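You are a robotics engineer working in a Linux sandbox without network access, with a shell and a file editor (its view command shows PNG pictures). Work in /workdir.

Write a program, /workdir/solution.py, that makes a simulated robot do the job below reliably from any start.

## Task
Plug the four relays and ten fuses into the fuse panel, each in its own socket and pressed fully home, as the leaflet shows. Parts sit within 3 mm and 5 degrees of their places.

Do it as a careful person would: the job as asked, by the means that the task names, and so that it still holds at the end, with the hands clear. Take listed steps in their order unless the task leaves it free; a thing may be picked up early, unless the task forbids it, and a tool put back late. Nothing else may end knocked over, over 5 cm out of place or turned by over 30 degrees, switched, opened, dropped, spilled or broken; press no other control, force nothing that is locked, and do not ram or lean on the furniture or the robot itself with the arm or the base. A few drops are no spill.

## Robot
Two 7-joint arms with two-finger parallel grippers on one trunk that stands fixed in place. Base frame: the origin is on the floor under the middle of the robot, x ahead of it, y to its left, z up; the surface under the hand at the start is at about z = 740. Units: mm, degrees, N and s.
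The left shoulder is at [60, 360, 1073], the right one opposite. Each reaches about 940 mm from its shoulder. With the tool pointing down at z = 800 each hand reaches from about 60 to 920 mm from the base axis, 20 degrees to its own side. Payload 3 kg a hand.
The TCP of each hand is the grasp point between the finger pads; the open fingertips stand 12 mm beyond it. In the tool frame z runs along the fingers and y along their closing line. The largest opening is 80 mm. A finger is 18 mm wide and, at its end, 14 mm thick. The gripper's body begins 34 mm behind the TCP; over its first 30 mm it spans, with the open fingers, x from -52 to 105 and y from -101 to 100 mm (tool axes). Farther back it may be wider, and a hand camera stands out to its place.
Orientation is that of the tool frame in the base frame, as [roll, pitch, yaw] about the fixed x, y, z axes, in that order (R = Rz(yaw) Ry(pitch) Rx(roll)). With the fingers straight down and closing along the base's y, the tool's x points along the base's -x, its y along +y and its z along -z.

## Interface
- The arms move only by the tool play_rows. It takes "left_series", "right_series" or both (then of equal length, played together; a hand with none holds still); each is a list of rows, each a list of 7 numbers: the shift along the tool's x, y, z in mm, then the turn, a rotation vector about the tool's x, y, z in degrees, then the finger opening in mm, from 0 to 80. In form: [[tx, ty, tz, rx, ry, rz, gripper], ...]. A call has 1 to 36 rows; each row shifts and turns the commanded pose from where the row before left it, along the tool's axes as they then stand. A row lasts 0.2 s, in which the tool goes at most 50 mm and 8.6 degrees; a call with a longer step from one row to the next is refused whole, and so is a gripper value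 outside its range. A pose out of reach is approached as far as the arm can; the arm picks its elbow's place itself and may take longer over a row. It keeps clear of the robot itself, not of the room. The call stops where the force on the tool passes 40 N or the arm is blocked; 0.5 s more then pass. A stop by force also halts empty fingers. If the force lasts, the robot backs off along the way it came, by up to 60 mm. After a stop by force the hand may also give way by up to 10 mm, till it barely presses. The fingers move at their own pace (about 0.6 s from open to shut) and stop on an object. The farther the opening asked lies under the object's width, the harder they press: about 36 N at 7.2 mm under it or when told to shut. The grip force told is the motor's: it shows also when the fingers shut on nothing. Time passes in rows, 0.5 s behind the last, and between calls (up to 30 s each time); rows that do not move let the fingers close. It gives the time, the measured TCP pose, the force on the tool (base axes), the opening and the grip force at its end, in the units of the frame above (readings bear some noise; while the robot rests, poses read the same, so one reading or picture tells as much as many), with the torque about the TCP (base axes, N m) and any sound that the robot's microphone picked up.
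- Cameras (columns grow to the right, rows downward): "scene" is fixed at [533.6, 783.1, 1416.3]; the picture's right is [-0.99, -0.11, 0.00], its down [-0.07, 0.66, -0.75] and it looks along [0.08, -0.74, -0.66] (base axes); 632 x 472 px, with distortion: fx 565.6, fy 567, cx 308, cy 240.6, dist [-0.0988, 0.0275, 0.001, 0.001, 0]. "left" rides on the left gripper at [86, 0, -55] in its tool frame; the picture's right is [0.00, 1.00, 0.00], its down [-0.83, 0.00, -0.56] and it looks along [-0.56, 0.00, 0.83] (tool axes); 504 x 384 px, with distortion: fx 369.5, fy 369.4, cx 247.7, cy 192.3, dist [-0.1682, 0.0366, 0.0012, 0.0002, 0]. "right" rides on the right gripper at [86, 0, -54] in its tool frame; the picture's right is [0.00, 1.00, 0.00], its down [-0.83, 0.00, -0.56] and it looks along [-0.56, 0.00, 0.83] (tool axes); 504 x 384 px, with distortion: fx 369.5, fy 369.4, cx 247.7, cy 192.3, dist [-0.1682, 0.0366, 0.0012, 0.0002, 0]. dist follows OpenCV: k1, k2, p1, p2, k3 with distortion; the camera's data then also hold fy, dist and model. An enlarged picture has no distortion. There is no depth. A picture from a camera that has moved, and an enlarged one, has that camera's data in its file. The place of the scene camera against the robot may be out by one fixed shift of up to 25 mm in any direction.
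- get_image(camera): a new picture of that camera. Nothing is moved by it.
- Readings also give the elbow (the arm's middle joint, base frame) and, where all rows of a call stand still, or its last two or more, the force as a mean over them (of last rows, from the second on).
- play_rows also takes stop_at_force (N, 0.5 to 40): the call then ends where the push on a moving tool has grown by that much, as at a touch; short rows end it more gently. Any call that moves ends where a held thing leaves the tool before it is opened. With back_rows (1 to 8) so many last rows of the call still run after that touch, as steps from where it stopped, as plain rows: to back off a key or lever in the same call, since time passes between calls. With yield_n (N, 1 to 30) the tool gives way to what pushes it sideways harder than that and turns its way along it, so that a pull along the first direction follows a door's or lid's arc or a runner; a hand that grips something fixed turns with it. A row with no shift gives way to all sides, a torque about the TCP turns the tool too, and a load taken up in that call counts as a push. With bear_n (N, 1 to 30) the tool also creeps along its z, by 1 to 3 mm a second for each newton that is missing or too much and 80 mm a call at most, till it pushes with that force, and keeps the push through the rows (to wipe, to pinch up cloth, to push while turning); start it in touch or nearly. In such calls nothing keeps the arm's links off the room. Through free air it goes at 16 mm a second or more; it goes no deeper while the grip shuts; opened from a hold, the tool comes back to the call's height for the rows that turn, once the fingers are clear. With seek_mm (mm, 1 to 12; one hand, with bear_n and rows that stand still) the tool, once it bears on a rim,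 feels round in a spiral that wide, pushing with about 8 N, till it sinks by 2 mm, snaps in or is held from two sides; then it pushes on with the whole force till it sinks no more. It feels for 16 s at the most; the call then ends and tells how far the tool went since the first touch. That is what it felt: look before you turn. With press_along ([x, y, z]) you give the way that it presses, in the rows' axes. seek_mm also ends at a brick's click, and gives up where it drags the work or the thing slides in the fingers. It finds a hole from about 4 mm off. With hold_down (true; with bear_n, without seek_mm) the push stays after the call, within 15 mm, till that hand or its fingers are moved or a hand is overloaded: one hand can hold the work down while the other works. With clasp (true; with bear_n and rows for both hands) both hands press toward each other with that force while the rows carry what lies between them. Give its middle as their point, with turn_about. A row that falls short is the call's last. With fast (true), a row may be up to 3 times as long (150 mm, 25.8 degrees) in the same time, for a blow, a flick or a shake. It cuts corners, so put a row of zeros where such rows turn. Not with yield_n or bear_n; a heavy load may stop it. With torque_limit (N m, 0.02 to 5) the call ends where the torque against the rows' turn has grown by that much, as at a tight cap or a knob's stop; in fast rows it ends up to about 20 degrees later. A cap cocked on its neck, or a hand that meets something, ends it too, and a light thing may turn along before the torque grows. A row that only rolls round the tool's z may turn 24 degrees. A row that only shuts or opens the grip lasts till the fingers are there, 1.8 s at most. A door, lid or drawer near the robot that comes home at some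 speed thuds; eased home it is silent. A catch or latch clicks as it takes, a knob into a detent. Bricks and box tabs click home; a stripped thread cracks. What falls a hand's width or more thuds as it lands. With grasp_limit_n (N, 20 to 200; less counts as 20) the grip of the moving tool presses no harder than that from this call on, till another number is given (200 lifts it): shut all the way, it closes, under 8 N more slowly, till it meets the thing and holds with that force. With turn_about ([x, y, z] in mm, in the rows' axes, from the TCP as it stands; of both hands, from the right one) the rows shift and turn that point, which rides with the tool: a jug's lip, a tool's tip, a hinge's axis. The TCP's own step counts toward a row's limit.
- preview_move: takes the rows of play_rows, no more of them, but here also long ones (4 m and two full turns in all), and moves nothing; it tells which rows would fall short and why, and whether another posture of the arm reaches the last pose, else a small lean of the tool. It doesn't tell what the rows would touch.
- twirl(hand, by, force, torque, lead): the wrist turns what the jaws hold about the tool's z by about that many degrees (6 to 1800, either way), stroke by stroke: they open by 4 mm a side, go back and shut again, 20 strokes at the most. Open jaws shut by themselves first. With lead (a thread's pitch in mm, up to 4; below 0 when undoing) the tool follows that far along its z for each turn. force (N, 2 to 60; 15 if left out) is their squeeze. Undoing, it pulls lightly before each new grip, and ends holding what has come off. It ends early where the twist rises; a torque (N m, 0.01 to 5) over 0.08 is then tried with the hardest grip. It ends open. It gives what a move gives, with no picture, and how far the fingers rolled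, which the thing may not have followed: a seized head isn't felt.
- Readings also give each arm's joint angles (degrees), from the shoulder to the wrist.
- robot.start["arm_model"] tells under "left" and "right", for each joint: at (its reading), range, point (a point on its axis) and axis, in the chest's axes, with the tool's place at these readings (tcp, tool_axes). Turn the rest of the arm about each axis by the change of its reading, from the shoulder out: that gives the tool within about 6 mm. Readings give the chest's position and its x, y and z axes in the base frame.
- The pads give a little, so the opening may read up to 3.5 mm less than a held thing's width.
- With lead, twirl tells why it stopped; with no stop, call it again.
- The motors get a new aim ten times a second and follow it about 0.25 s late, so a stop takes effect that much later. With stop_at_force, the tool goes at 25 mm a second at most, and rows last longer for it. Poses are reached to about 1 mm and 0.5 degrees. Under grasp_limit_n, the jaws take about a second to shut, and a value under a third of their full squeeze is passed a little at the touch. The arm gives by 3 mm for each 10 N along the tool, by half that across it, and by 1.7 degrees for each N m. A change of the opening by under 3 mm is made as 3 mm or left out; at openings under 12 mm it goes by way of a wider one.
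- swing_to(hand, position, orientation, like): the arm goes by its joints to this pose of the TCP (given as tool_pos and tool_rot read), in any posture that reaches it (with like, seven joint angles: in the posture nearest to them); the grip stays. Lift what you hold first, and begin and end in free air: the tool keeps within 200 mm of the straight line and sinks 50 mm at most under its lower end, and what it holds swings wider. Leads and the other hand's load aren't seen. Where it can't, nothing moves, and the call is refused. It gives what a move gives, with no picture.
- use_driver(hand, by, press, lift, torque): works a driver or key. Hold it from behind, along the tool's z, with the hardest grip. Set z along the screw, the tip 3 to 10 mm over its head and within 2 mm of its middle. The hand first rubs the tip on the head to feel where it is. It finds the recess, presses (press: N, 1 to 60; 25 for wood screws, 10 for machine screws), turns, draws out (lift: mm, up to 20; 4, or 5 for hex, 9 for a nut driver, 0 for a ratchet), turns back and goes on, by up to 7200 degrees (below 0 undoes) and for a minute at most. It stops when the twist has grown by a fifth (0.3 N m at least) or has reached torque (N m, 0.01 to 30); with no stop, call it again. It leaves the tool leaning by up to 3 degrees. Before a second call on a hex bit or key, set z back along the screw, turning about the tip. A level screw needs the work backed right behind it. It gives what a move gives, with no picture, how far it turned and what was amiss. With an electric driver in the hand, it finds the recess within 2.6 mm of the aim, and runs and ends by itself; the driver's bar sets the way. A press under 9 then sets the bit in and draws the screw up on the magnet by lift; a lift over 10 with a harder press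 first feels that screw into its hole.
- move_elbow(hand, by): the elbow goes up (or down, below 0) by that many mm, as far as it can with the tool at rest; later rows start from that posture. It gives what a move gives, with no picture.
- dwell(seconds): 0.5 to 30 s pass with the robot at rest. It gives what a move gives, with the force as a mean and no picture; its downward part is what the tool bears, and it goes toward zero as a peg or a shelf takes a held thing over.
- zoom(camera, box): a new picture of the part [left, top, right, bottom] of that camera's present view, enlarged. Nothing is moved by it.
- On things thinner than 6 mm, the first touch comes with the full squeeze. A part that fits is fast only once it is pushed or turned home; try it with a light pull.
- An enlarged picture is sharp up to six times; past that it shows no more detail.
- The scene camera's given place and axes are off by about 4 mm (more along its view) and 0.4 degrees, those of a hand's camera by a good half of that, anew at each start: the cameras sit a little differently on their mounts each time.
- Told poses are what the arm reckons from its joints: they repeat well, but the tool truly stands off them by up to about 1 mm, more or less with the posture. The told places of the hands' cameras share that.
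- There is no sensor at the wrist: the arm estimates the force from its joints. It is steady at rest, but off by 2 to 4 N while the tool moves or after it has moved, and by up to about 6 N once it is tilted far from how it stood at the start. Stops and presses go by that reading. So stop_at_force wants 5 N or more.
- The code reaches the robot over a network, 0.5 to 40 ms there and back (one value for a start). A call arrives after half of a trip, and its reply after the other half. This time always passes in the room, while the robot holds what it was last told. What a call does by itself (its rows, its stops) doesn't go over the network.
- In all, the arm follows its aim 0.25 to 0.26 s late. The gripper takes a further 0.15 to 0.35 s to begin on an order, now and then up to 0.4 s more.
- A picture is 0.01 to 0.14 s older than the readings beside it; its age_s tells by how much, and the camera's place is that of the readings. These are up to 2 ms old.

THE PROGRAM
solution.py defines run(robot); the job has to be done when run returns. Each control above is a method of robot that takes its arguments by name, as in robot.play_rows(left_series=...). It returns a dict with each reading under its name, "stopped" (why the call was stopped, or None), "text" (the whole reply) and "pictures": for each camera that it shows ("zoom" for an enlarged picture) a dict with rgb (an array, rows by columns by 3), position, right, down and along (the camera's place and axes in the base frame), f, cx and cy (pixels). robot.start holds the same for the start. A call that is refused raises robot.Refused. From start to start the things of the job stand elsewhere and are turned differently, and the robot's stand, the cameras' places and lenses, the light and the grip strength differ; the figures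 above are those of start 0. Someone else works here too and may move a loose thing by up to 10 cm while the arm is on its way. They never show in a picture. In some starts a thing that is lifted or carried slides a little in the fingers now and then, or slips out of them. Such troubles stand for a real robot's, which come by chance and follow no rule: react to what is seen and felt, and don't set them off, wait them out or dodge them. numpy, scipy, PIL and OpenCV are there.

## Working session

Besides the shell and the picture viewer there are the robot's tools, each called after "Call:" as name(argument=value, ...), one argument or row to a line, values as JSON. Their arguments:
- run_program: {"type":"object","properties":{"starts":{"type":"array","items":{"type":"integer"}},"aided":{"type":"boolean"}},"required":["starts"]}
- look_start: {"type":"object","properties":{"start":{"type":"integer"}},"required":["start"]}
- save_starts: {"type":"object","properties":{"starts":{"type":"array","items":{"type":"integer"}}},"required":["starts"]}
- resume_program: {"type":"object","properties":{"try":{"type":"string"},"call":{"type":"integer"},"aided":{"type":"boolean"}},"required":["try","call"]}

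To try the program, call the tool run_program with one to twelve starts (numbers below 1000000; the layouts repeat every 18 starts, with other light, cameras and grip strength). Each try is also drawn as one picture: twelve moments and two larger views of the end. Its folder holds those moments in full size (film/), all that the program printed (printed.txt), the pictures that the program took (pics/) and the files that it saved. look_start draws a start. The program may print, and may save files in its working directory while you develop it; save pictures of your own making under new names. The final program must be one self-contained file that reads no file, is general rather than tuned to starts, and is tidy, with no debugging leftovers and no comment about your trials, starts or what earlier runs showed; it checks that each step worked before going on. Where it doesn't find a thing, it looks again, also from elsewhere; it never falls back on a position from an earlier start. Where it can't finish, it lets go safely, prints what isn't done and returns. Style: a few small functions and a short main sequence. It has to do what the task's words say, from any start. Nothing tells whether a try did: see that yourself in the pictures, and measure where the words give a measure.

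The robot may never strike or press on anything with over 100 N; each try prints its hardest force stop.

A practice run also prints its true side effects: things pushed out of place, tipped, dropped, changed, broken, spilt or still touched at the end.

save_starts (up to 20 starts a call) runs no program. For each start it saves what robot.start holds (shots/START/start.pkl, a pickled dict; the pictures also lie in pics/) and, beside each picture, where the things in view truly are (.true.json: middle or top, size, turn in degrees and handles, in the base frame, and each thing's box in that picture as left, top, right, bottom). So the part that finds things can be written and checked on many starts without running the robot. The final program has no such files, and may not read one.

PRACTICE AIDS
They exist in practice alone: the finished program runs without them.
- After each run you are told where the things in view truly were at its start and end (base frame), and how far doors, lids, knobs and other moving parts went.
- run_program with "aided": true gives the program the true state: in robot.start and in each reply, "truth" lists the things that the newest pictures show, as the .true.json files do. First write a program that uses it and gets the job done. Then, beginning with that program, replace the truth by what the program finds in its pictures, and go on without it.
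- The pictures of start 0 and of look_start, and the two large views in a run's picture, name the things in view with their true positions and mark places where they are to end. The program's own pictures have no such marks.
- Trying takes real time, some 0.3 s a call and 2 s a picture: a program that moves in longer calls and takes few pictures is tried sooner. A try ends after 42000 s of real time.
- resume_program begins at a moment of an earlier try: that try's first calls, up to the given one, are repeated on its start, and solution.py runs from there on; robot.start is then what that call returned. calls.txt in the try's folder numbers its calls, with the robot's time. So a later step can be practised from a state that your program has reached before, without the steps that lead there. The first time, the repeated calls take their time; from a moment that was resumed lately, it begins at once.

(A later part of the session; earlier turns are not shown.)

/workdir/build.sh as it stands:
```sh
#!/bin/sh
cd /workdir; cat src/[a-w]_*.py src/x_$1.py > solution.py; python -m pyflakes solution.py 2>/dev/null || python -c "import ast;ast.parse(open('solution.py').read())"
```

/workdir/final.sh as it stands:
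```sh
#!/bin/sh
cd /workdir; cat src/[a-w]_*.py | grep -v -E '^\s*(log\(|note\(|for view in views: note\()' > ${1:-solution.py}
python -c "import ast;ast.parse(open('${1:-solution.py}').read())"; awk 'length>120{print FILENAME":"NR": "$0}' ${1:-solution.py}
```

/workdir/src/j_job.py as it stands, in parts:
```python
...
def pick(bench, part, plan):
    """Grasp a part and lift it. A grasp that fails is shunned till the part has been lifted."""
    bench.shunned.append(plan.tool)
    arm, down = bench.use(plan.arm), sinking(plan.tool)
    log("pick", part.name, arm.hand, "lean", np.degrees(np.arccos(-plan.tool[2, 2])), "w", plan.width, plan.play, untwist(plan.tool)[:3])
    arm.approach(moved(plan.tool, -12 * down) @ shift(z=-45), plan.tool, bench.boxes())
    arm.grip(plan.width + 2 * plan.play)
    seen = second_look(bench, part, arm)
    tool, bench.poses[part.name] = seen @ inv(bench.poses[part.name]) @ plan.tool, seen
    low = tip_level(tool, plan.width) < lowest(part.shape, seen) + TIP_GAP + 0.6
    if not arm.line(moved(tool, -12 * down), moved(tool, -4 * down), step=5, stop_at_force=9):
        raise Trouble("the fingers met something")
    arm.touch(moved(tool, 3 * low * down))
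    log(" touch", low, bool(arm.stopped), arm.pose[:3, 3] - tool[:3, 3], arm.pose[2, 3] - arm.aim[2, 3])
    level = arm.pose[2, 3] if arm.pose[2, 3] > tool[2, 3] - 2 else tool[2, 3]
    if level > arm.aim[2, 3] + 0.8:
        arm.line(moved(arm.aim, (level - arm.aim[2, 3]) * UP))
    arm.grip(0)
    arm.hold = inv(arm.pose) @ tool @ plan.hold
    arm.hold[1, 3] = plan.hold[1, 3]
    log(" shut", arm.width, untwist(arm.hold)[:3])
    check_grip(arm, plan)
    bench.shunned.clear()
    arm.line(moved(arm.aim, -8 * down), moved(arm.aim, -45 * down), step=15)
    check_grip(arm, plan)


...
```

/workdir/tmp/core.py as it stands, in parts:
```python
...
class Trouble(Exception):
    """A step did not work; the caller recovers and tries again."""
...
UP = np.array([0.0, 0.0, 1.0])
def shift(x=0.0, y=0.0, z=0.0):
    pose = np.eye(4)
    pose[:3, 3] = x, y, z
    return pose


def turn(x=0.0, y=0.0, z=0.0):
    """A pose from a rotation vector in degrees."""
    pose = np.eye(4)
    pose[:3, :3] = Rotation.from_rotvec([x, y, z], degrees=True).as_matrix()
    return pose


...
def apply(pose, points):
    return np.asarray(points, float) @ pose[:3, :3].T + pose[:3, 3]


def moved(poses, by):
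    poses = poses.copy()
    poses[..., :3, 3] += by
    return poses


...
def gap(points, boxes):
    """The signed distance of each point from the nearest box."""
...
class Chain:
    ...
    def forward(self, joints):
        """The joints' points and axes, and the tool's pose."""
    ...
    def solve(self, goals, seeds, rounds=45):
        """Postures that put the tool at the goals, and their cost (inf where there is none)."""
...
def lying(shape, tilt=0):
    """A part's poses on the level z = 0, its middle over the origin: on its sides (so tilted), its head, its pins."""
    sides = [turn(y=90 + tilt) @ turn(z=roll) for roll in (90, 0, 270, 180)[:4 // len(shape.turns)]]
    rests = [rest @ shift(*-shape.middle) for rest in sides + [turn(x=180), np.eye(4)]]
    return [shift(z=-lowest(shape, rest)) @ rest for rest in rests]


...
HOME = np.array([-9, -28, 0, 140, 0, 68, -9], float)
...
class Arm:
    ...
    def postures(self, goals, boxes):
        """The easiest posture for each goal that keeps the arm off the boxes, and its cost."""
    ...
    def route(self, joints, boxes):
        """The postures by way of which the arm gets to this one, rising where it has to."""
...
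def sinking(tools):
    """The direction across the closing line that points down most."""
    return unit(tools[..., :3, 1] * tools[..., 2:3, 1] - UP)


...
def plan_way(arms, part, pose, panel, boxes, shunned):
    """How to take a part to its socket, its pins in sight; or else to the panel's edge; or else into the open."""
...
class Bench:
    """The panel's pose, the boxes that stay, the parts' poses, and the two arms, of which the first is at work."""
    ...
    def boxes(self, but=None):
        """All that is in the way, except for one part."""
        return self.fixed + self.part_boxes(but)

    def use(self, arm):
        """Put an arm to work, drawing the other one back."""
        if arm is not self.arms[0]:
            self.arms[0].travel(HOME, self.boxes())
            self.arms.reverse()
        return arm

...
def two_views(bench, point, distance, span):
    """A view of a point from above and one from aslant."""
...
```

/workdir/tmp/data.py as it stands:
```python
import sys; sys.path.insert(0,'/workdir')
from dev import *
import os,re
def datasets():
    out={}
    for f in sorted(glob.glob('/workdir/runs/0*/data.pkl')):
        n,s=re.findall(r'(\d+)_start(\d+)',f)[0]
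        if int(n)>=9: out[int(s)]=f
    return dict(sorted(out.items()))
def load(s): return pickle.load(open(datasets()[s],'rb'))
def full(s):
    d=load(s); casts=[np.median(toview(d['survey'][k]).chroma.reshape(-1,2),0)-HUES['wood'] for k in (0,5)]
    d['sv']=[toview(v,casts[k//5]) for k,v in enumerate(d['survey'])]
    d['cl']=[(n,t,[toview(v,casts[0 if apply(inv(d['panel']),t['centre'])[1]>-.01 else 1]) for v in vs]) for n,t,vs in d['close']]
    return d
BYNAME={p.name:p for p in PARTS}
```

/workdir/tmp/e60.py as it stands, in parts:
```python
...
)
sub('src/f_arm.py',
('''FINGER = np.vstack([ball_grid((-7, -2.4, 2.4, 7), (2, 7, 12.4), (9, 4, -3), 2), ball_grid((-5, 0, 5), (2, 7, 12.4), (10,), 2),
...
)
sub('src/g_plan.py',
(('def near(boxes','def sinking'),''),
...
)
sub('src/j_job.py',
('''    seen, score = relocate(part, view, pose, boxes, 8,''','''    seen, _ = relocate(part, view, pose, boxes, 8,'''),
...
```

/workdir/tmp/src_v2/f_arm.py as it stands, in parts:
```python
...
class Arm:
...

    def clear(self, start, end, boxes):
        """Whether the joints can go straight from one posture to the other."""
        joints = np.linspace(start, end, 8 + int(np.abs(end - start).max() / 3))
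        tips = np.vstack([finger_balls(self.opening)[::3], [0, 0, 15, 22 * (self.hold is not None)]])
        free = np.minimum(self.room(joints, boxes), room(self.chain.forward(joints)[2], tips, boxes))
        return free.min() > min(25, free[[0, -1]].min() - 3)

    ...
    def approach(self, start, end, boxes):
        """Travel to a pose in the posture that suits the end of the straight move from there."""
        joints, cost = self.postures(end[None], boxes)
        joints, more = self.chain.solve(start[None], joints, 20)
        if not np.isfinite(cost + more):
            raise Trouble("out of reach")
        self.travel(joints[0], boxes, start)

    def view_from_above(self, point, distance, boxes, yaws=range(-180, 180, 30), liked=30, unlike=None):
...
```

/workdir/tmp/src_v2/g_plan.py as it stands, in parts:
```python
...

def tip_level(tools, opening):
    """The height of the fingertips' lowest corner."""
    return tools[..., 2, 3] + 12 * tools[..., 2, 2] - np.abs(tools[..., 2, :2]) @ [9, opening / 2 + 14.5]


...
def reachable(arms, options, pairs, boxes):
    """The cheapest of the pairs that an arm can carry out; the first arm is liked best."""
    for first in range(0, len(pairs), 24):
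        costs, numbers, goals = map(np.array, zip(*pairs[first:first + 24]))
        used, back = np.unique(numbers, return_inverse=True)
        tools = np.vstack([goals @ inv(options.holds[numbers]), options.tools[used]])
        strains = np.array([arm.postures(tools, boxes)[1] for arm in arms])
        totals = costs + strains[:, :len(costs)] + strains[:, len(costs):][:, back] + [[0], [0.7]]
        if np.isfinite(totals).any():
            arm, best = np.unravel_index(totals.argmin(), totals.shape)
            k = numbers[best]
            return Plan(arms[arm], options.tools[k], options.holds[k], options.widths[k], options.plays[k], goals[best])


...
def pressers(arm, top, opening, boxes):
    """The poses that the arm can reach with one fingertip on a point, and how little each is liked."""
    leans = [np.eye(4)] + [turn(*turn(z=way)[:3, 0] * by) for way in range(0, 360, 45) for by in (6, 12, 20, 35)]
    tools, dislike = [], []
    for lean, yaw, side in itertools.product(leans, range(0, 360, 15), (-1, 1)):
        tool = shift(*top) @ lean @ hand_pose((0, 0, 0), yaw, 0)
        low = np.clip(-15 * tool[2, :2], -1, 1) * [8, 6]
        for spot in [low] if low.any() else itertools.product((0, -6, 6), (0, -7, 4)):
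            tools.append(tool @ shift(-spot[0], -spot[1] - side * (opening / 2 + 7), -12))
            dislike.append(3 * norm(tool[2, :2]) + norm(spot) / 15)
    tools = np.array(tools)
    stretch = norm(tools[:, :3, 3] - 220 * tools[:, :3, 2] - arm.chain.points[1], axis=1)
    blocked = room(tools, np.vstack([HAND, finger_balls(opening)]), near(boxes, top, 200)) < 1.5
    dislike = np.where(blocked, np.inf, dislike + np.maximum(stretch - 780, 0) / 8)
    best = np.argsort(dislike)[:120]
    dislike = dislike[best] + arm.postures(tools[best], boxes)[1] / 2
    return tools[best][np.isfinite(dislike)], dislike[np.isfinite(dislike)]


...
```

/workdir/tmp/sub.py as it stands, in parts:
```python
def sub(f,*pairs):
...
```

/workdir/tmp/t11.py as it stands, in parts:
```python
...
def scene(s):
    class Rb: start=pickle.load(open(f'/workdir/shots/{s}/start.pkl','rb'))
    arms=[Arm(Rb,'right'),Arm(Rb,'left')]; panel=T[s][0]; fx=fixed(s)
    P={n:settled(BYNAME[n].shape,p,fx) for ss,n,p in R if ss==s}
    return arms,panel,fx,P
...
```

```bash
cd /workdir/tmp && export OMP_NUM_THREADS=1 OPENBLAS_NUM_THREADS=1 && cat > t57.py <<'E'
from t11 import *
def check(arm,start,end,boxes):
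    joints,cost=arm.postures(end[None],boxes)
    j2,more=arm.chain.solve(start[None],joints,20)
    if not np.isfinite(cost+more): return f'OUT end {joints[0].round()} start {j2[0].round()} any {arm.postures(start[None],boxes)[1]}'
    try: arm.route(j2[0],boxes)
    except Trouble: return 'NOWAY'
def one(a):
    k,s,name,x,y,yaw=a; arms,panel,fx,P=scene(s); part=BYNAME[name]
    for arm in arms: arm.joints=HOME.copy()
    pose=shift(x,y,740)@turn(z=yaw)@lying(part.shape)[0]; sh=[]; out=[]
    if gap(apply(pose,part.shape.middle),[b for b in fx if b.half.max()<200])<25: return None
    for n in range(3):
        pl=plan_way(arms,part,pose,panel,fx,sh)
        if pl is None: out.append('noplan'); break
        r=check(pl.arm,moved(pl.tool,-12*sinking(pl.tool))@shift(z=-45),pl.tool,fx)
        if not r: break
        out.append(pl.arm.hand[0]+f' lean {np.degrees(np.arccos(-pl.tool[2,2])):.0f} '+r); sh.append(pl.tool)
    return f'{s} {name} {x:.0f} {y:.0f} {yaw:.0f} '+' | '.join(out) if out else ''
if __name__=='__main__':
    arms=scene(2)[0]; print(arms[0].chain.low,arms[0].chain.high)
    rng=np.random.default_rng(0)
    J=[(0,2,'red blade fuse',323,-421,yaw) for yaw in range(0,360,45)]
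    J+=[(k,2,['red blade fuse','red maxi fuse','green relay'][k%3],rng.uniform(235,400),rng.uniform(-560,560),rng.uniform(0,360)) for k in range(120)]
    n=m=0
    for o in Pool(2).imap(one,J):
        if o is None: continue
        n+=1
        if o: m+=1; print(o,flush=True)
    print(m,n)
E
timeout 570 python t57.py
```

```text
[-164.  -99. -164.    6. -164.  -33. -209.] [164.  99. 164. 174. 164. 179. 119.]
2 red blade fuse 323 -421 0 r lean 0 OUT end [ -32.   19.   -0.  161.  -96.   -0. -116.] start [   2.   -5.  -21.  171.  -16.    7. -183.] any [4.79] | r lean 0 OUT end [ 16.  19. -10. 161.  94.   3. -87.] start [ -5.  -5. -11. 171.  -8.   7.  -8.] any [inf]
2 red blade fuse 323 -421 45 r lean 0 OUT end [ 16.  19.  -9. 161.  95.   3.  47.] start [-27.  -5.  19. 171.  14.   7. 112.] any [4.83] | r lean 0 OUT end [-37.  19.   5. 161. -94.   2.  17.] start [-17.  -5.   6. 171.   4.   7. -60.] any [5.01]
2 red blade fuse 323 -421 90 r lean 10 OUT end [  1.  16.  -3. 163.  82.  11.   6.] start [ -5.  -3.  -5. 171.  42.  15.  39.] any [5.31] | r lean 10 OUT end [ 41.  26. -25. 160. 104.   1.   4.] start [ 95.  20. -77. 171.  63.  11.  46.] any [4.27] | r lean 0 OUT end [-37.  19.   5. 161. -95.   2. -28.] start [ -16.   -5.    5.  171.    4.    7. -105.] any [4.82]
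2 red blade fuse 323 -421 135 r lean 0 OUT end [ 15.  19.  -9. 161.  94.   3. -42.] start [ -5.  -5. -10. 171.  -8.   7.  37.] any [4.89] | r lean 0 OUT end [-35.  19.   3. 161. -95.   1. -72.] start [ -14.   -5.    2.  171.    2.    7. -149.] any [4.82]
2 red blade fuse 323 -421 180 r lean 0 OUT end [ 16.  19. -10. 161.  94.   3. -87.] start [ -5.  -5. -11. 171.  -8.   7.  -8.] any [inf] | r lean 0 OUT end [ -32.   19.   -0.  161.  -96.   -0. -116.] start [   2.   -5.  -21.  171.  -16.    7. -183.] any [4.79]
2 red blade fuse 323 -421 225 r lean 10 OUT end [-16.  15.  -6. 165. -64.   8.  -3.] start [-14.  -2.  -0. 171. -30.  17. -30.] any [inf] | r lean 0 OUT end [ 16.  19.  -9. 161.  95.   3.  47.] start [-27.  -5.  19. 171.  14.   7. 112.] any [4.83] | r lean 10 OUT end [  13.   17.  -13.  161.  113.   12. -157.] start [   2.   -1.   -3.  171.   77.    7. -123.] any [3.96]
2 red blade fuse 323 -421 270 r lean 10 OUT end [ -24.   16.   -1.  161. -101.    9.  -14.] start [-16.  -2.  -5. 171. -62.  11. -50.] any [inf] | r lean 0 OUT end [ 14.  19.  -8. 161.  95.   3.   2.] start [-13.  -5.  -0. 171.  -0.   7.  77.] any [4.87] | r lean 10 OUT end [  -3.   15.    1.  163.   81.   10. -174.] start [  -6.   -3.   -4.  171.   42.   15. -141.] any [5.3]
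2 red blade fuse 323 -421 315 r lean 0 OUT end [-35.  19.   3. 161. -95.   1. -72.] start [ -14.   -5.    2.  171.    2.    7. -149.] any [4.82] | r lean 0 OUT end [ 15.  19.  -9. 161.  94.   3. -42.] start [ -5.  -5. -10. 171.  -8.   7.  37.] any [4.89]
2 red blade fuse 315 436 336 l lean 0 OUT end [ 13.  19. -10. 161.  98.   3.  62.] start [-51.  -5.  45. 171.  31.   7. 116.] any [4.75] | l lean 0 OUT end [-43.  19.   6. 161. -99.   2.  38.] start [-19.  -6.   3. 171.   3.   6. -43.] any [inf]
2 red maxi fuse 268 495 131 l lean 0 OUT end [ -61.   19.    7.  162. -108.    2.    5.] start [-30. -11.  -7. 171. -10.   8. -76.] any [4.81] | l lean 0 OUT end [  6.  20. -17. 163. 105.   6.  15.] start [-45. -10.  21. 171.  27.   8.  81.] any [4.81] | l lean 20 OUT end [-24.  13. -10. 166. -78.  18.  -4.] start [-21.  -4.  -6. 171. -53.  25. -25.] any [inf]
2 red blade fuse 308 509 180 l lean 0 OUT end [ -0.  20. -12. 160.  87.   4. -99.] start [-14.  -1. -19. 171.  -4.   6. -28.] any [inf] | l lean 0 OUT end [  2.  20. -14. 160.  88.   5.  81.] start [-19.  -1. -15. 171. -11.   7. 116.] any [4.89]
2 green relay 260 529 320 l lean 0 OUT end [ -5.  18. -15. 163.  96.   5.  25.] start [-53.  -9.  20. 171.  20.   9.  87.] any [4.98] | l lean 0 OUT end [  -3.   18.  -17.  163.   96.    5. -155.] start [-34.  -9. -11. 171. -12.   9. -73.] any [4.98] | l lean 20 OUT end [-31.  12. -10. 165. -73.  18.  -9.] start [-28.  -3.  -8. 171. -50.  26. -27.] any [inf]
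2 red blade fuse 302 459 16 l lean 0 OUT end [ -45.   19.    4.  161. -102.    1. -105.] start [  -7.   -6.  -23.  171.  -22.    7. -173.] any [4.72] | l lean 0 OUT end [ 12.  20. -14. 162. 100.   5. -86.] start [-17.  -7.  -9. 171.  -9.   7.  -1.] any [inf]
2 red maxi fuse 321 -460 353 r lean 0 OUT end [ -41.   19.    2.  161.  -87.    1. -126.] start [ -13.   -3.   -9.  171.   -4.    7. -192.] any [4.85] | r lean 0 OUT end [  8.  19. -10. 161.  89.   3. -84.] start [ -8.  -3. -15. 171.  -7.   7. -10.] any [inf]
2 green relay 265 519 288 l lean 0 OUT end [ -1.  18. -15. 163.  97.   5.  -5.] start [-37. -10.  -1. 171.  -1.   9.  71.] any [5.1] | l lean 0 OUT end [-58.  17.   1. 163. -98.   0. -31.] start [ -36.  -10.   -3.  171.   -4.    9. -107.] any [4.95]
2 red maxi fuse 343 463 23 l lean 0 OUT end [  6.  20.  -8. 160.  80.   3. -58.] start [ -2.   0. -17. 171.   1.   7.   3.] any [inf] | l lean 0 OUT end [ -37.   19.    0.  161.  -75.    0. -118.] start [ -30.    0.   10.  171.   -0.    7. -176.] any [4.98]
2 green relay 300 551 333 l lean 0 OUT end [ -8.  19. -14. 161.  74.   5.  58.] start [-18.  -1. -21. 171.  -1.   9. 115.] any [3.98] | l lean 0 OUT end [ -11.   18.  -11.  161.   72.    4. -121.] start [-17.  -1. -21. 171.  -1.   9. -65.] any [5.54]
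17 128
```

```bash
cd /workdir && export OMP_NUM_THREADS=1 OPENBLAS_NUM_THREADS=1 && cp -r src tmp/src_v3 && python - <<'E'
import sys; sys.path.insert(0,'tmp')
from sub import sub
sub('src/f_arm.py',
("    def clear(self, start, end, boxes):",'''    def lead_ins(self, starts, ends, boxes):
        """The postures at the starts that suit the ends of the straight moves from there, and their cost."""
        joints, cost = self.postures(ends, boxes)
        joints, more = self.chain.solve(starts, joints, 20)
        return joints, np.where(np.isfinite(more), cost, np.inf)

    def clear(self, start, end, boxes):'''),
("""        joints, cost = self.postures(end[None], boxes)
        joints, more = self.chain.solve(start[None], joints, 20)
        if not np.isfinite(cost + more):
            raise Trouble("out of reach")
        self.travel(joints[0], boxes, start)
""","""        (joints,), (cost,) = self.lead_ins(start[None], end[None], boxes)
        if not np.isfinite(cost):
            raise Trouble("out of reach")
        self.travel(joints, boxes, start)
"""))
sub('src/g_plan.py',
("def tip_level(",'''def hover(tools):
    """Where the hand stands to look before it goes in to a grasp."""
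    return moved(tools, -12 * sinking(tools)) @ shift(z=-45)


def tip_level('''),
("""        tools = np.vstack([goals @ inv(options.holds[numbers]), options.tools[used]])
        strains = np.array([arm.postures(tools, boxes)[1] for arm in arms])
""","""        ends, tools = goals @ inv(options.holds[numbers]), options.tools[used]
        starts = np.vstack([moved(ends, 43 * UP), hover(tools)])
        strains = np.array([arm.lead_ins(starts, np.vstack([ends, tools]), boxes)[1] for arm in arms])
"""),
("arm.postures(tools[best], boxes)[1] / 2","arm.lead_ins(moved(tools[best], 45 * UP), tools[best], boxes)[1] / 2"))
sub('src/j_job.py',("arm.approach(moved(plan.tool, -12 * down) @ shift(z=-45), plan.tool, bench.boxes())","arm.approach(hover(plan.tool), plan.tool, bench.boxes())"))
E
cd tmp; cat > t58.py <<'E'
from t57 import *
class Fake(Arm):
    def travel(self,joints,boxes,goal=None):
        self.route(joints,boxes); self.joints=joints; self.pose=self.aim=self.chain.forward(joints[None])[2][0]
    def look(self,point=None,span=None):
        class V: eye=(self.pose@self.lens)[:3,3]
        return V
def two(a):
    k,s,name,x,y,yaw=a; arms,panel,fx,P=scene(s); part=BYNAME[name]
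    for arm in arms: arm.joints=HOME.copy(); arm.__class__=Fake
    if k%2: arms.reverse()
    pose=shift(x,y,740)@turn(z=yaw)@lying(part.shape)[0]; out=[]
    if gap(apply(pose,part.shape.middle),[b for b in fx if b.half.max()<200])<25: return None
    b=Bench.__new__(Bench); b.arms,b.panel,b.fixed,b.poses=arms,panel,fx,{}
    for dist in (190,340):
        try:
            V=two_views(b,np.array([x,y,746.]),dist,90); base=norm(V[0].eye-V[1].eye)/dist
            if base<0.35: out.append(f'base{dist} {base:.2f}')
        except Trouble as e: out.append(f'view{dist} {e}')
    pl=plan_way(arms,part,pose,panel,fx,[])
    if pl is None: out.append('noplan')
    else:
        try:
            b.use(pl.arm).approach(hover(pl.tool),pl.tool,fx); j=pl.arm.joints
            up=moved(pl.tool,-45*sinking(pl.tool)); j2,c=pl.arm.chain.solve(up[None],j[None],20)
            if not np.isfinite(c[0]): out.append(f'lift short {(pl.arm.chain.forward(j2)[2][0]-up)[:3,3].round()}')
            if j[3]>166: out.append(f'elbow {j.round()}')
            pl.arm.joints=j2[0]; e=pl.goal@inv(pl.hold); pl.arm.approach(moved(e,35*UP),e,fx)
        except Trouble as e: out.append(str(e))
        if out: out.append(pl.arm.hand+f' lean {np.degrees(np.arccos(-pl.tool[2,2])):.0f}')
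    return f'{s} {name} {x:.0f} {y:.0f} {yaw:.0f} '+' | '.join(out) if out else ''
if __name__=='__main__':
    rng=np.random.default_rng(0)
    J=[(0,2,'red blade fuse',323,-421,yaw) for yaw in range(0,360,45)]
    J+=[(k,2,['red blade fuse','red maxi fuse','green relay'][k%3],rng.uniform(235,400),rng.uniform(-560,560),rng.uniform(0,360)) for k in range(160)]
    n=m=0
    for o in Pool(2).imap(two,J):
        if o is None: continue
        n+=1
        if o: m+=1; print(o,flush=True)
    print(m,n)
E
timeout 570 python t58.py
```

```text
2 red blade fuse 323 -421 0 elbow [  18.    4.  -13.  166.  114.   -0. -109.] | right lean 10
2 red blade fuse 323 -421 45 elbow [ -7.   0.  -0. 167. -33.  30. -21.] | right lean 20
2 red blade fuse 323 -421 180 lift short [ 8. -2.  3.] | elbow [ -16.   -2.    3.  171.   -6.   21. -187.] | right lean 10
2 red blade fuse 323 -421 225 elbow [ -13.    0.    6.  167.  -33.   30. -201.] | right lean 20
2 red maxi fuse 238 351 329 base190 0.00 | right lean 0
2 green relay 264 407 195 base190 0.21 | right lean 0
2 red maxi fuse 256 191 233 base190 0.21 | right lean 0
2 red maxi fuse 249 373 283 base190 0.21 | right lean 0
2 green relay 274 422 21 base190 0.21 | right lean 20
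2 red blade fuse 290 -392 162 base190 0.21 | left lean 10
2 red maxi fuse 268 495 131 elbow [ -16.    0.   -1.  169.  -51.   36. -198.] | left lean 30
2 red blade fuse 308 509 180 elbow [ -35.    0.    4.  168.  -15.   21. -197.] | left lean 10
2 green relay 389 -431 262 elbow [ 12.   3. -23. 167.   6.  11.  82.] | right lean 0
2 green relay 260 529 320 elbow [-20.   1.  -6. 167. -50.  36. -19.] | left lean 30
2 red maxi fuse 367 474 96 elbow [  4.   4. -22. 168.   9.   9.  69.] | left lean 0
2 red blade fuse 242 260 221 base190 0.21 | right lean 0
2 red maxi fuse 240 246 6 base190 0.21 | right lean 0
2 red blade fuse 246 382 24 base190 0.21 | right lean 10
2 red blade fuse 302 459 16 elbow [  18.    4.  -22.  166.  122.   -1. -110.] | left lean 10
2 red maxi fuse 391 -418 311 elbow [  8.   4. -16. 166.   7.  10.  34.] | right lean 0
2 red blade fuse 316 534 279 elbow [ -24.    2.   -9.  166.   31.   18. -144.] | left lean 10
2 red maxi fuse 321 -460 353 elbow [ -8.  -0. -13. 169.  -7.  21.  -8.] | right lean 10
2 green relay 329 -553 278 elbow [-12.   3. -22. 167.   5.  10.  42.] | right lean 0
2 red maxi fuse 361 465 46 elbow [  1.   3. -18. 169.   6.   8.  23.] | left lean 0
2 green relay 265 519 288 elbow [ -32.   -3.  -12.  171.   41.   27. -154.] | left lean 20
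2 red blade fuse 314 351 217 base190 0.21 | right lean 0
2 red blade fuse 288 332 81 base190 0.21 | right lean 10
2 red blade fuse 329 -455 141 elbow [ -24.   -0.    5.  168.    9.   21. -169.] | right lean 10
2 red maxi fuse 293 -368 141 base190 0.21 | left lean 0
2 red blade fuse 256 253 101 base190 0.21 | right lean 0
2 red maxi fuse 266 407 203 base190 0.21 | right lean 0
2 red blade fuse 239 -377 318 base190 0.21 | left lean 10
2 green relay 327 -546 257 elbow [-11.   2. -22. 169.   3.  10.  67.] | right lean 0
2 red maxi fuse 247 -284 207 base190 0.21 | left lean 70
2 green relay 300 551 333 elbow [ -22.    0.  -10.  169.   59.   10. -117.] | left lean 10
2 red maxi fuse 277 -479 6 elbow [-19.  -0.  -5. 168. -19.  32. -12.] | right lean 20
2 red maxi fuse 273 279 232 base190 0.21 | right lean 0
2 red maxi fuse 267 498 59 elbow [-24.   0. -14. 167.  13.  33.   9.] | left lean 20
2 red blade fuse 312 363 245 base190 0.21 | right lean 0
2 green relay 386 362 64 elbow [ 13.   2. -13. 168.   2.  10.  62.] | left lean 0
2 green relay 273 219 250 base190 0.21 | right lean 0
2 red blade fuse 267 528 242 elbow [ -50.    2.   -6.  168. -109.    1.  -65.] | left lean 10
2 red blade fuse 318 353 78 base190 0.21 | right lean 10
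2 green relay 246 306 296 base190 0.21 | right lean 0
44 168
```

```bash
cd /workdir && export OMP_NUM_THREADS=1 OPENBLAS_NUM_THREADS=1 && python - <<'E'
import sys; sys.path.insert(0,'tmp')
from sub import sub
sub('src/f_arm.py',("        return joints, np.where(np.isfinite(more), cost, np.inf)\n","        return joints, np.maximum(cost, more)\n"))
E
cd tmp; timeout 570 python t58.py | grep -v "base190 0.21 | [a-z]* lean [0-9]*$"
```

```text
2 red blade fuse 323 -421 0 elbow [  18.    4.  -13.  166.  114.   -0. -109.] | right lean 10
2 red blade fuse 323 -421 45 elbow [ -7.   0.  -0. 167. -33.  30. -21.] | right lean 20
2 red blade fuse 323 -421 225 elbow [ -7.   0.  -0. 167. -33.  30. -21.] | right lean 20
2 red maxi fuse 238 351 329 base190 0.00 | right lean 0
2 red maxi fuse 268 495 131 elbow [-14.   0.  -4. 169. -51.  36. -18.] | left lean 30
2 red blade fuse 308 509 180 elbow [-24.   0.  -7. 168. -14.  21. -17.] | left lean 10
2 green relay 260 529 320 elbow [-20.   1.  -6. 167. -50.  36. -19.] | left lean 30
2 red blade fuse 302 459 16 elbow [  18.    4.  -22.  166.  122.   -1. -110.] | left lean 10
2 red maxi fuse 391 -418 311 elbow [  8.   4. -16. 166.   7.  10.  34.] | right lean 0
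2 red blade fuse 316 534 279 elbow [ -24.    2.   -9.  166.   31.   18. -144.] | left lean 10
2 red maxi fuse 321 -460 353 elbow [ -8.  -0. -13. 169.  -7.  21.  -8.] | right lean 10
2 red blade fuse 329 -455 141 elbow [ -24.   -0.    5.  168.    9.   21. -169.] | right lean 10
2 green relay 300 551 333 elbow [-31.   0.  -8. 167. -29.  19. -38.] | left lean 10
2 red maxi fuse 277 -479 6 elbow [-19.  -0.  -5. 168. -19.  32. -12.] | right lean 20
2 red maxi fuse 267 498 59 elbow [-24.   0. -14. 167.  13.  33.   9.] | left lean 20
2 red blade fuse 267 528 242 elbow [ -50.    2.   -6.  168. -109.    1.  -65.] | left lean 10
36 168
```

```bash
cd /workdir/tmp && export OMP_NUM_THREADS=1 OPENBLAS_NUM_THREADS=1 && timeout 570 python t11.py > t11_new.txt; cut -c1-220 t11_new.txt | grep -E "FAIL|drag|open|missing"; wc -l t11_new.txt
```

```text
1 black relay [230. 289. -36.] up[ 0. -1. -0.] | drag l0 [-80.   0.] lean 20 | l w28 p4.5 lean 0>0 y-56 | r w28 p4.5 lean 80>10 t 11.6
2 purple blade fuse [ -26. -158.  -47.] up[ 0.  1. -0.] | r w19 p6.1 lean 0>0 open | r w19 p4.5 lean 0>0 y-56 | r w19 p4.5 lean 80>10 t 5.1
3 green maxi fuse [ 198. -357.  -46.] up[-0.  1. -0.] | drag r80 [-69. -40.] lean 0 | r w29 p4.5 lean 0>0 y-56 | r w29 p4.5 lean 80>10 t 11.2
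4 blue blade fuse [ 77. -81. -41.] up[ 0.  1. -0.] | drag r0 [ -0. -80.] lean 6 | r w19 p4.5 lean 0>0 y-84 | r w19 p4.5 lean 80>10 t 12.1
6 yellow relay missing
7 yellow blade fuse [110. -88. -40.] up[-1. -0.  0.] | r w5 p6.1 lean 10>10 open | r w19 p4.5 lean 20>70 y-70 | r w19 p4.5 lean 80>10 t 13.1
10 green maxi fuse [ 79. -45. -40.] up[ 0.  1. -0.] | drag r0 [ -0. -80.] lean 0 | r w29 p4.5 lean 0>0 y-56 | r w29 p4.5 lean 80>10 t 15.5
10 blue blade fuse [-88. -39. -42.] up[-0.4  0.  -0.9] | r w5 p4.5 lean 1>39 open | r w5 p4.5 lean 10>20 open | r w19 p4.5 lean 20>70 y-84 | r w19 p4.5 lean 80>10 t 6.3
11 green maxi fuse [ 92.  26. -42.] up[ 0.1  1.  -0.2] | drag l80 [ 0. 40.] lean 20 | drag l80 [ 0. 80.] lean 12 | l w29 p4.5 lean 0>0 y-56 | l w29 p4.5 lean 80>10 t 23.3
11 green blade fuse [ 88. -78. -45.] up[ 0.   1.  -0.3] | drag r80 [ -0. -80.] lean 12 | r w19 p4.5 lean 10>10 y-56 | r w19 p4.5 lean 80>10 t 9.9
11 blue blade fuse [ 125. -141.  -47.] up[-0.  1. -0.] | drag r0 [-40. -69.] lean 20 | r w19 p4.5 lean 0>0 y-84 | r w19 p4.5 lean 80>10 t 13.0
14 orange maxi fuse [ 82. -99. -39.] up[ 0.4  0.9 -0. ] | drag l0 [ 0. 40.] lean 0 | drag l0 [ 21. -77.] lean 0 | l w34 p4.5 lean 10>10 y-56 | l w29 p4.5 lean 80>10 t 46.4
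14 green blade fuse [ 142. -177.  -47.] up[ 0.  1. -0.] | drag r0 [-40. -69.] lean 20 | r w19 p4.5 lean 0>0 y-56 | r w19 p4.5 lean 80>10 t 11.8
56 t11_new.txt
```

```bash
cd /workdir && ./final.sh tmp/final_v4.py; python tmp/lint.py tmp/final_v4.py | grep -v shadows; ./build.sh full
```

```text
unused globals ['run']
long fit_about 28
unused attrs set()
functions 161
```

Call:
run_program(
  starts=[7004,7007,7011,7012,7013,7014,7015,7016],
)

```text
start 7004: the program ran to its end; ended at 1281 s after 885 calls; force stops 0; side effects: none; picture: runs/036_start7004/film.png
truly, at the start (base frame, mm): black relay middle [708.0, 122.0, 754.0], turned -118.0 degrees; green relay middle [542.0, 109.0, 757.0], turned 90.0 degrees; grey relay middle [692.0, 60.0, 754.0], turned 133.0 degrees; yellow relay middle [612.0, 117.0, 754.0], turned 93.0 degrees; blue maxi fuse middle [396.0, -299.0, 744.0], turned 135.0 degrees; orange maxi fuse middle [692.0, -302.0, 744.0], turned -69.0 degrees; green maxi fuse middle [787.0, -266.0, 744.0], turned -54.0 degrees; red maxi fuse middle [725.0, -241.0, 744.0], turned 21.0 degrees; yellow blade fuse middle [467.0, -91.0, 743.0], turned 111.0 degrees; red blade fuse middle [333.0, -358.0, 743.0], turned -107.0 degrees; green blade fuse middle [625.0, -416.0, 743.0], turned 115.0 degrees; brown blade fuse middle [442.0, -178.0, 743.0], turned -115.0 degrees; blue blade fuse middle [729.0, -427.0, 743.0], turned -36.0 degrees; purple blade fuse middle [556.0, -206.0, 743.0], turned 154.0 degrees; leaflet middle [887.0, 32.0, 873.0], turned -103.0 degrees; relay holder middle [585.0, 205.0, 749.0], turned -90.0 degrees
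truly, at the end (base frame, mm): black relay middle [619.0, 28.0, 797.0], turned -90.0 degrees; green relay middle [619.0, -24.0, 798.0], turned -90.0 degrees; grey relay middle [619.0, -76.0, 797.0], turned -90.0 degrees; yellow relay middle [619.0, -128.0, 798.0], turned -90.0 degrees; blue maxi fuse middle [561.0, 42.0, 796.0], turned 90.0 degrees; orange maxi fuse middle [561.0, 16.0, 796.0], turned -90.0 degrees; green maxi fuse middle [561.0, -10.0, 796.0], turned -90.0 degrees; red maxi fuse middle [561.0, -36.0, 795.0], turned -90.0 degrees; yellow blade fuse middle [561.0, -68.0, 794.0], turned 90.0 degrees; red blade fuse middle [561.0, -85.0, 793.0], turned -90.0 degrees; green blade fuse middle [561.0, -101.0, 793.0], turned -90.0 degrees; brown blade fuse middle [561.0, -118.0, 793.0], turned -90.0 degrees; blue blade fuse middle [561.0, -134.0, 793.0], turned -90.0 degrees; purple blade fuse middle [561.0, -151.0, 793.0], turned -90.0 degrees; fuse holder middle [585.0, -325.0, 749.0], turned -90.0 degrees; relay holder middle [585.0, 205.0, 749.0], turned -90.0 degrees
All relays and fuses are home.

start 7007: the program ran to its end; ended at 1319 s after 877 calls; force stops 0; side effects: none; picture: runs/036_start7007/film.png
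truly, at the start (base frame, mm): black relay middle [540.0, 339.0, 754.0], turned -101.0 degrees; green relay middle [453.0, 151.0, 754.0], turned -96.0 degrees; grey relay middle [819.0, 367.0, 754.0], turned -147.0 degrees; yellow relay middle [542.0, 200.0, 754.0], turned 46.0 degrees; blue maxi fuse middle [793.0, 65.0, 744.0], turned -3.0 degrees; orange maxi fuse middle [676.0, -168.0, 744.0], turned 22.0 degrees; green maxi fuse middle [784.0, -88.0, 744.0], turned -2.0 degrees; red maxi fuse middle [878.0, -394.0, 744.0], turned -41.0 degrees; yellow blade fuse middle [745.0, -148.0, 748.0], turned -90.0 degrees; red blade fuse middle [838.0, -286.0, 743.0], turned -19.0 degrees; green blade fuse middle [849.0, -211.0, 743.0], turned -72.0 degrees; brown blade fuse middle [526.0, -27.0, 743.0], turned 82.0 degrees; blue blade fuse middle [670.0, -432.0, 743.0], turned -143.0 degrees; purple blade fuse middle [596.0, -21.0, 746.0], turned -179.0 degrees; fuse holder middle [685.0, -275.0, 749.0], turned -90.0 degrees; relay holder middle [685.0, 255.0, 749.0], turned -90.0 degrees
truly, at the end (base frame, mm): black relay middle [719.0, 78.0, 798.0], turned -90.0 degrees; green relay middle [719.0, 26.0, 798.0], turned -90.0 degrees; grey relay middle [719.0, -26.0, 797.0], turned -90.0 degrees; yellow relay middle [719.0, -78.0, 798.0], turned -90.0 degrees; blue maxi fuse middle [661.0, 92.0, 795.0], turned 90.0 degrees; orange maxi fuse middle [661.0, 66.0, 795.0], turned -90.0 degrees; green maxi fuse middle [661.0, 40.0, 796.0], turned -90.0 degrees; red maxi fuse middle [661.0, 14.0, 796.0], turned -90.0 degrees; yellow blade fuse middle [661.0, -18.0, 794.0], turned -90.0 degrees; red blade fuse middle [661.0, -35.0, 793.0], turned -90.0 degrees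; green blade fuse middle [661.0, -51.0, 794.0], turned -90.0 degrees; brown blade fuse middle [661.0, -68.0, 794.0], turned -90.0 degrees; blue blade fuse middle [661.0, -84.0, 793.0], turned -90.0 degrees; purple blade fuse middle [661.0, -101.0, 793.0], turned -90.0 degrees
All relays and fuses are home.

start 7011: the program ran to its end; ended at 1199 s after 816 calls; force stops 0; side effects: none; picture: runs/036_start7011/film.png
truly, at the start (base frame, mm): black relay middle [573.0, 477.0, 754.0], turned -5.0 degrees; green relay middle [705.0, 230.0, 754.0], turned -37.0 degrees; grey relay middle [428.0, 222.0, 754.0], turned 56.0 degrees; yellow relay middle [701.0, 405.0, 754.0], turned 24.0 degrees; blue maxi fuse middle [512.0, -322.0, 744.0], turned -14.0 degrees; orange maxi fuse middle [697.0, -218.0, 744.0], turned 48.0 degrees; green maxi fuse middle [417.0, -132.0, 744.0], turned 94.0 degrees; red maxi fuse middle [671.0, 154.0, 749.0], turned 0.0 degrees; yellow blade fuse middle [416.0, -43.0, 743.0], turned -13.0 degrees; red blade fuse middle [571.0, -37.0, 749.0], turned -49.0 degrees; green blade fuse middle [452.0, 110.0, 743.0], turned 48.0 degrees; brown blade fuse middle [409.0, 113.0, 743.0], turned 94.0 degrees; blue blade fuse middle [544.0, -68.0, 743.0], turned -96.0 degrees; purple blade fuse middle [635.0, -74.0, 743.0], turned 109.0 degrees; relay holder middle [585.0, 355.0, 749.0], turned -90.0 degrees; fuse holder middle [585.0, -175.0, 749.0], turned -90.0 degrees
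truly, at the end (base frame, mm): black relay middle [619.0, 178.0, 797.0], turned -90.0 degrees; green relay middle [619.0, 126.0, 798.0], turned -90.0 degrees; grey relay middle [619.0, 74.0, 797.0], turned -90.0 degrees; yellow relay middle [619.0, 22.0, 798.0], turned -90.0 degrees; blue maxi fuse middle [561.0, 192.0, 796.0], turned -90.0 degrees; orange maxi fuse middle [561.0, 166.0, 795.0], turned -90.0 degrees; green maxi fuse middle [561.0, 140.0, 795.0], turned -90.0 degrees; red maxi fuse middle [561.0, 114.0, 795.0], turned -90.0 degrees; yellow blade fuse middle [561.0, 82.0, 793.0], turned -90.0 degrees; red blade fuse middle [561.0, 65.0, 793.0], turned -90.0 degrees; green blade fuse middle [561.0, 49.0, 793.0], turned -90.0 degrees; brown blade fuse middle [561.0, 32.0, 793.0], turned -90.0 degrees; blue blade fuse middle [561.0, 16.0, 794.0], turned -90.0 degrees; purple blade fuse middle [561.0, -1.0, 794.0], turned 90.0 degrees; relay holder middle [585.0, 355.0, 749.0], turned -90.0 degrees
red maxi fuse: stopped (left hand): the held thing left the tool; the commanded pose is now the measured one; trying again
All relays and fuses are home.

start 7012: the program ran to its end; ended at 1303 s after 839 calls; force stops 0; side effects: none; picture: runs/036_start7012/film.png
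truly, at the start (base frame, mm): black relay middle [602.0, 49.0, 760.0], turned 179.0 degrees; green relay middle [819.0, 100.0, 754.0], turned 95.0 degrees; grey relay middle [803.0, 167.0, 754.0], turned 18.0 degrees; yellow relay middle [741.0, 363.0, 754.0], turned 45.0 degrees; blue maxi fuse middle [841.0, -252.0, 744.0], turned -134.0 degrees; orange maxi fuse middle [703.0, -475.0, 744.0], turned 176.0 degrees; green maxi fuse middle [770.0, -46.0, 750.0], turned -3.0 degrees; yellow blade fuse middle [490.0, -126.0, 743.0], turned -15.0 degrees; red blade fuse middle [571.0, -343.0, 743.0], turned 42.0 degrees; green blade fuse middle [510.0, -70.0, 743.0], turned 112.0 degrees; brown blade fuse middle [548.0, -142.0, 743.0], turned 103.0 degrees; blue blade fuse middle [595.0, -39.0, 752.0], turned 76.0 degrees; purple blade fuse middle [818.0, -392.0, 743.0], turned -119.0 degrees; fuse holder middle [685.0, -275.0, 749.0], turned -90.0 degrees; relay holder middle [685.0, 255.0, 749.0], turned -90.0 degrees
truly, at the end (base frame, mm): black relay middle [719.0, 78.0, 797.0], turned -90.0 degrees; green relay middle [719.0, 26.0, 797.0], turned -90.0 degrees; grey relay middle [719.0, -26.0, 798.0], turned -90.0 degrees; yellow relay middle [719.0, -78.0, 798.0], turned -90.0 degrees; blue maxi fuse middle [661.0, 92.0, 795.0], turned -90.0 degrees; orange maxi fuse middle [661.0, 66.0, 796.0], turned -90.0 degrees; green maxi fuse middle [661.0, 40.0, 795.0], turned -90.0 degrees; red maxi fuse middle [661.0, 14.0, 796.0], turned -90.0 degrees; yellow blade fuse middle [661.0, -18.0, 793.0], turned -90.0 degrees; red blade fuse middle [661.0, -35.0, 793.0], turned -90.0 degrees; green blade fuse middle [661.0, -51.0, 793.0], turned -90.0 degrees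; brown blade fuse middle [661.0, -68.0, 793.0], turned -90.0 degrees; blue blade fuse middle [661.0, -84.0, 793.0], turned 90.0 degrees; purple blade fuse middle [661.0, -101.0, 793.0], turned -90.0 degrees
All relays and fuses are home.

start 7013: the program ran to its end; ended at 1818 s after 1076 calls; force stops 0; side effects: none; picture: runs/036_start7013/film.png
truly, at the start (base frame, mm): black relay middle [612.0, 105.0, 754.0], turned 8.0 degrees; green relay middle [588.0, 8.0, 754.0], turned -42.0 degrees; grey relay middle [867.0, 418.0, 754.0], turned -164.0 degrees; yellow relay middle [827.0, 239.0, 754.0], turned 65.0 degrees; blue maxi fuse middle [878.0, -214.0, 744.0], turned -152.0 degrees; orange maxi fuse middle [780.0, -117.0, 744.0], turned -163.0 degrees; green maxi fuse middle [823.0, 73.0, 749.0], turned 0.0 degrees; red maxi fuse middle [543.0, -75.0, 744.0], turned -122.0 degrees; yellow blade fuse middle [600.0, -247.0, 743.0], turned -57.0 degrees; red blade fuse middle [770.0, -368.0, 743.0], turned 133.0 degrees; green blade fuse middle [819.0, -29.0, 745.0], turned 4.0 degrees; brown blade fuse middle [819.0, -337.0, 743.0], turned 82.0 degrees; blue blade fuse middle [862.0, -95.0, 743.0], turned -45.0 degrees; purple blade fuse middle [813.0, -191.0, 743.0], turned 133.0 degrees; fuse holder middle [735.0, -225.0, 749.0], turned -90.0 degrees; relay holder middle [735.0, 305.0, 749.0], turned -90.0 degrees
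truly, at the end (base frame, mm): black relay middle [769.0, 128.0, 798.0], turned -90.0 degrees; green relay middle [769.0, 76.0, 797.0], turned -90.0 degrees; grey relay middle [769.0, 24.0, 797.0], turned -90.0 degrees; yellow relay middle [769.0, -28.0, 797.0], turned -90.0 degrees; blue maxi fuse middle [711.0, 142.0, 795.0], turned -90.0 degrees; orange maxi fuse middle [711.0, 116.0, 795.0], turned -90.0 degrees; green maxi fuse middle [711.0, 90.0, 795.0], turned 90.0 degrees; red maxi fuse middle [711.0, 64.0, 795.0], turned -90.0 degrees; yellow blade fuse middle [711.0, 32.0, 793.0], turned -90.0 degrees; red blade fuse middle [711.0, 15.0, 793.0], turned -90.0 degrees; green blade fuse middle [711.0, -1.0, 793.0], turned -90.0 degrees; brown blade fuse middle [711.0, -18.0, 793.0], turned -90.0 degrees; blue blade fuse middle [711.0, -34.0, 793.0], turned -90.0 degrees; purple blade fuse middle [711.0, -51.0, 793.0], turned -90.0 degrees
purple blade fuse: its pins do not meet the panel; trying again
All relays and fuses are home.

start 7014: the program ran to its end; ended at 1397 s after 874 calls; force stops 0; side effects: none; picture: runs/036_start7014/film.png
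truly, at the start (base frame, mm): black relay middle [488.0, 289.0, 754.0], turned -84.0 degrees; green relay middle [496.0, 34.0, 758.0], turned 180.0 degrees; grey relay middle [695.0, 233.0, 754.0], turned -25.0 degrees; yellow relay middle [493.0, 398.0, 754.0], turned -128.0 degrees; blue maxi fuse middle [344.0, -94.0, 744.0], turned -70.0 degrees; orange maxi fuse middle [707.0, -94.0, 744.0], turned -84.0 degrees; green maxi fuse middle [468.0, -141.0, 744.0], turned -23.0 degrees; red maxi fuse middle [735.0, -225.0, 744.0], turned 114.0 degrees; yellow blade fuse middle [459.0, -227.0, 743.0], turned 118.0 degrees; red blade fuse middle [688.0, -374.0, 743.0], turned 176.0 degrees; green blade fuse middle [765.0, -292.0, 743.0], turned 17.0 degrees; brown blade fuse middle [511.0, -74.0, 749.0], turned -179.0 degrees; blue blade fuse middle [443.0, 28.0, 743.0], turned 137.0 degrees; purple blade fuse middle [694.0, 96.0, 743.0], turned 173.0 degrees; relay holder middle [585.0, 305.0, 749.0], turned -90.0 degrees; fuse holder middle [585.0, -225.0, 749.0], turned -90.0 degrees
truly, at the end (base frame, mm): black relay middle [619.0, 128.0, 798.0], turned -90.0 degrees; green relay middle [619.0, 76.0, 797.0], turned -90.0 degrees; grey relay middle [619.0, 24.0, 797.0], turned -90.0 degrees; yellow relay middle [619.0, -28.0, 798.0], turned -90.0 degrees; blue maxi fuse middle [561.0, 142.0, 795.0], turned -90.0 degrees; orange maxi fuse middle [561.0, 116.0, 795.0], turned -90.0 degrees; green maxi fuse middle [561.0, 90.0, 796.0], turned -90.0 degrees; red maxi fuse middle [561.0, 64.0, 795.0], turned -90.0 degrees; yellow blade fuse middle [561.0, 32.0, 793.0], turned -90.0 degrees; red blade fuse middle [561.0, 15.0, 793.0], turned -90.0 degrees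; green blade fuse middle [561.0, -1.0, 794.0], turned -90.0 degrees; brown blade fuse middle [561.0, -17.0, 794.0], turned -90.0 degrees; blue blade fuse middle [561.0, -34.0, 793.0], turned -90.0 degrees; purple blade fuse middle [561.0, -51.0, 794.0], turned -90.0 degrees; relay holder middle [585.0, 305.0, 749.0], turned -90.0 degrees; fuse holder middle [585.0, -225.0, 749.0], turned -90.0 degrees
black relay: it is not where it was; trying again
green relay: it is not well between the fingers; trying again
blue maxi fuse: stopped (left hand): the held thing left the tool; the commanded pose is now the measured one; trying again
All relays and fuses are home.

start 7015: the program ran to its end; ended at 1258 s after 869 calls; force stops 0; side effects: none; picture: runs/036_start7015/film.png
truly, at the start (base frame, mm): black relay middle [558.0, 131.0, 754.0], turned 115.0 degrees; green relay middle [920.0, 212.0, 754.0], turned 93.0 degrees; grey relay middle [528.0, 22.0, 754.0], turned -107.0 degrees; yellow relay middle [846.0, 143.0, 754.0], turned 140.0 degrees; blue maxi fuse middle [612.0, -214.0, 744.0], turned -37.0 degrees; orange maxi fuse middle [789.0, -459.0, 744.0], turned -14.0 degrees; green maxi fuse middle [617.0, -418.0, 744.0], turned 23.0 degrees; red maxi fuse middle [839.0, -277.0, 744.0], turned -90.0 degrees; yellow blade fuse middle [607.0, -58.0, 743.0], turned 179.0 degrees; red blade fuse middle [611.0, -131.0, 743.0], turned 14.0 degrees; brown blade fuse middle [583.0, -4.0, 743.0], turned 117.0 degrees; blue blade fuse middle [850.0, -363.0, 743.0], turned -154.0 degrees; purple blade fuse middle [529.0, -245.0, 743.0], turned -12.0 degrees; relay holder middle [735.0, 205.0, 749.0], turned -90.0 degrees; fuse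 holder middle [735.0, -325.0, 749.0], turned -90.0 degrees
truly, at the end (base frame, mm): black relay middle [769.0, 28.0, 798.0], turned -90.0 degrees; green relay middle [769.0, -24.0, 797.0], turned -90.0 degrees; grey relay middle [769.0, -76.0, 798.0], turned -90.0 degrees; yellow relay middle [769.0, -128.0, 797.0], turned -90.0 degrees; blue maxi fuse middle [711.0, 42.0, 795.0], turned -90.0 degrees; orange maxi fuse middle [711.0, 16.0, 796.0], turned -90.0 degrees; green maxi fuse middle [711.0, -10.0, 796.0], turned -90.0 degrees; red maxi fuse middle [711.0, -36.0, 795.0], turned -90.0 degrees; yellow blade fuse middle [711.0, -68.0, 793.0], turned -90.0 degrees; red blade fuse middle [711.0, -84.0, 793.0], turned -90.0 degrees; green blade fuse middle [711.0, -101.0, 794.0], turned -90.0 degrees; brown blade fuse middle [711.0, -118.0, 793.0], turned -90.0 degrees; blue blade fuse middle [711.0, -134.0, 794.0], turned -90.0 degrees; purple blade fuse middle [711.0, -151.0, 793.0], turned -90.0 degrees
All relays and fuses are home.

start 7016: the program ran to its end; ended at 1447 s after 957 calls; force stops 0; side effects: none; picture: runs/036_start7016/film.png
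truly, at the start (base frame, mm): black relay middle [441.0, 333.0, 754.0], turned -118.0 degrees; green relay middle [538.0, 454.0, 754.0], turned -101.0 degrees; grey relay middle [790.0, 330.0, 754.0], turned 101.0 degrees; yellow relay middle [754.0, 568.0, 754.0], turned 104.0 degrees; blue maxi fuse middle [779.0, 83.0, 748.0], turned 0.0 degrees; orange maxi fuse middle [767.0, 44.0, 750.0], turned 0.0 degrees; green maxi fuse middle [757.0, -5.0, 746.0], turned -76.0 degrees; red maxi fuse middle [809.0, 242.0, 744.0], turned 171.0 degrees; yellow blade fuse middle [682.0, -292.0, 743.0], turned -53.0 degrees; red blade fuse middle [517.0, -74.0, 743.0], turned -50.0 degrees; green blade fuse middle [829.0, -30.0, 743.0], turned -54.0 degrees; brown blade fuse middle [732.0, -243.0, 743.0], turned 95.0 degrees; blue blade fuse middle [560.0, -165.0, 743.0], turned -92.0 degrees; purple blade fuse middle [666.0, 16.0, 749.0], turned -92.0 degrees; fuse holder middle [685.0, -125.0, 749.0], turned -90.0 degrees; relay holder middle [685.0, 405.0, 749.0], turned -90.0 degrees
truly, at the end (base frame, mm): black relay middle [719.0, 228.0, 797.0], turned -90.0 degrees; green relay middle [719.0, 176.0, 798.0], turned -90.0 degrees; grey relay middle [719.0, 124.0, 797.0], turned -90.0 degrees; yellow relay middle [719.0, 72.0, 797.0], turned -90.0 degrees; blue maxi fuse middle [661.0, 242.0, 796.0], turned 90.0 degrees; orange maxi fuse middle [661.0, 216.0, 795.0], turned -90.0 degrees; green maxi fuse middle [661.0, 190.0, 795.0], turned -90.0 degrees; red maxi fuse middle [661.0, 164.0, 795.0], turned -90.0 degrees; yellow blade fuse middle [661.0, 132.0, 793.0], turned -90.0 degrees; red blade fuse middle [661.0, 115.0, 793.0], turned -90.0 degrees; green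 blade fuse middle [661.0, 99.0, 793.0], turned -90.0 degrees; brown blade fuse middle [661.0, 82.0, 793.0], turned -90.0 degrees; blue blade fuse middle [661.0, 66.0, 794.0], turned -90.0 degrees; purple blade fuse middle [661.0, 49.0, 794.0], turned -90.0 degrees; relay holder middle [685.0, 405.0, 749.0], turned -90.0 degrees
green maxi fuse: it is not well between the fingers; trying again
All relays and fuses are home.
```

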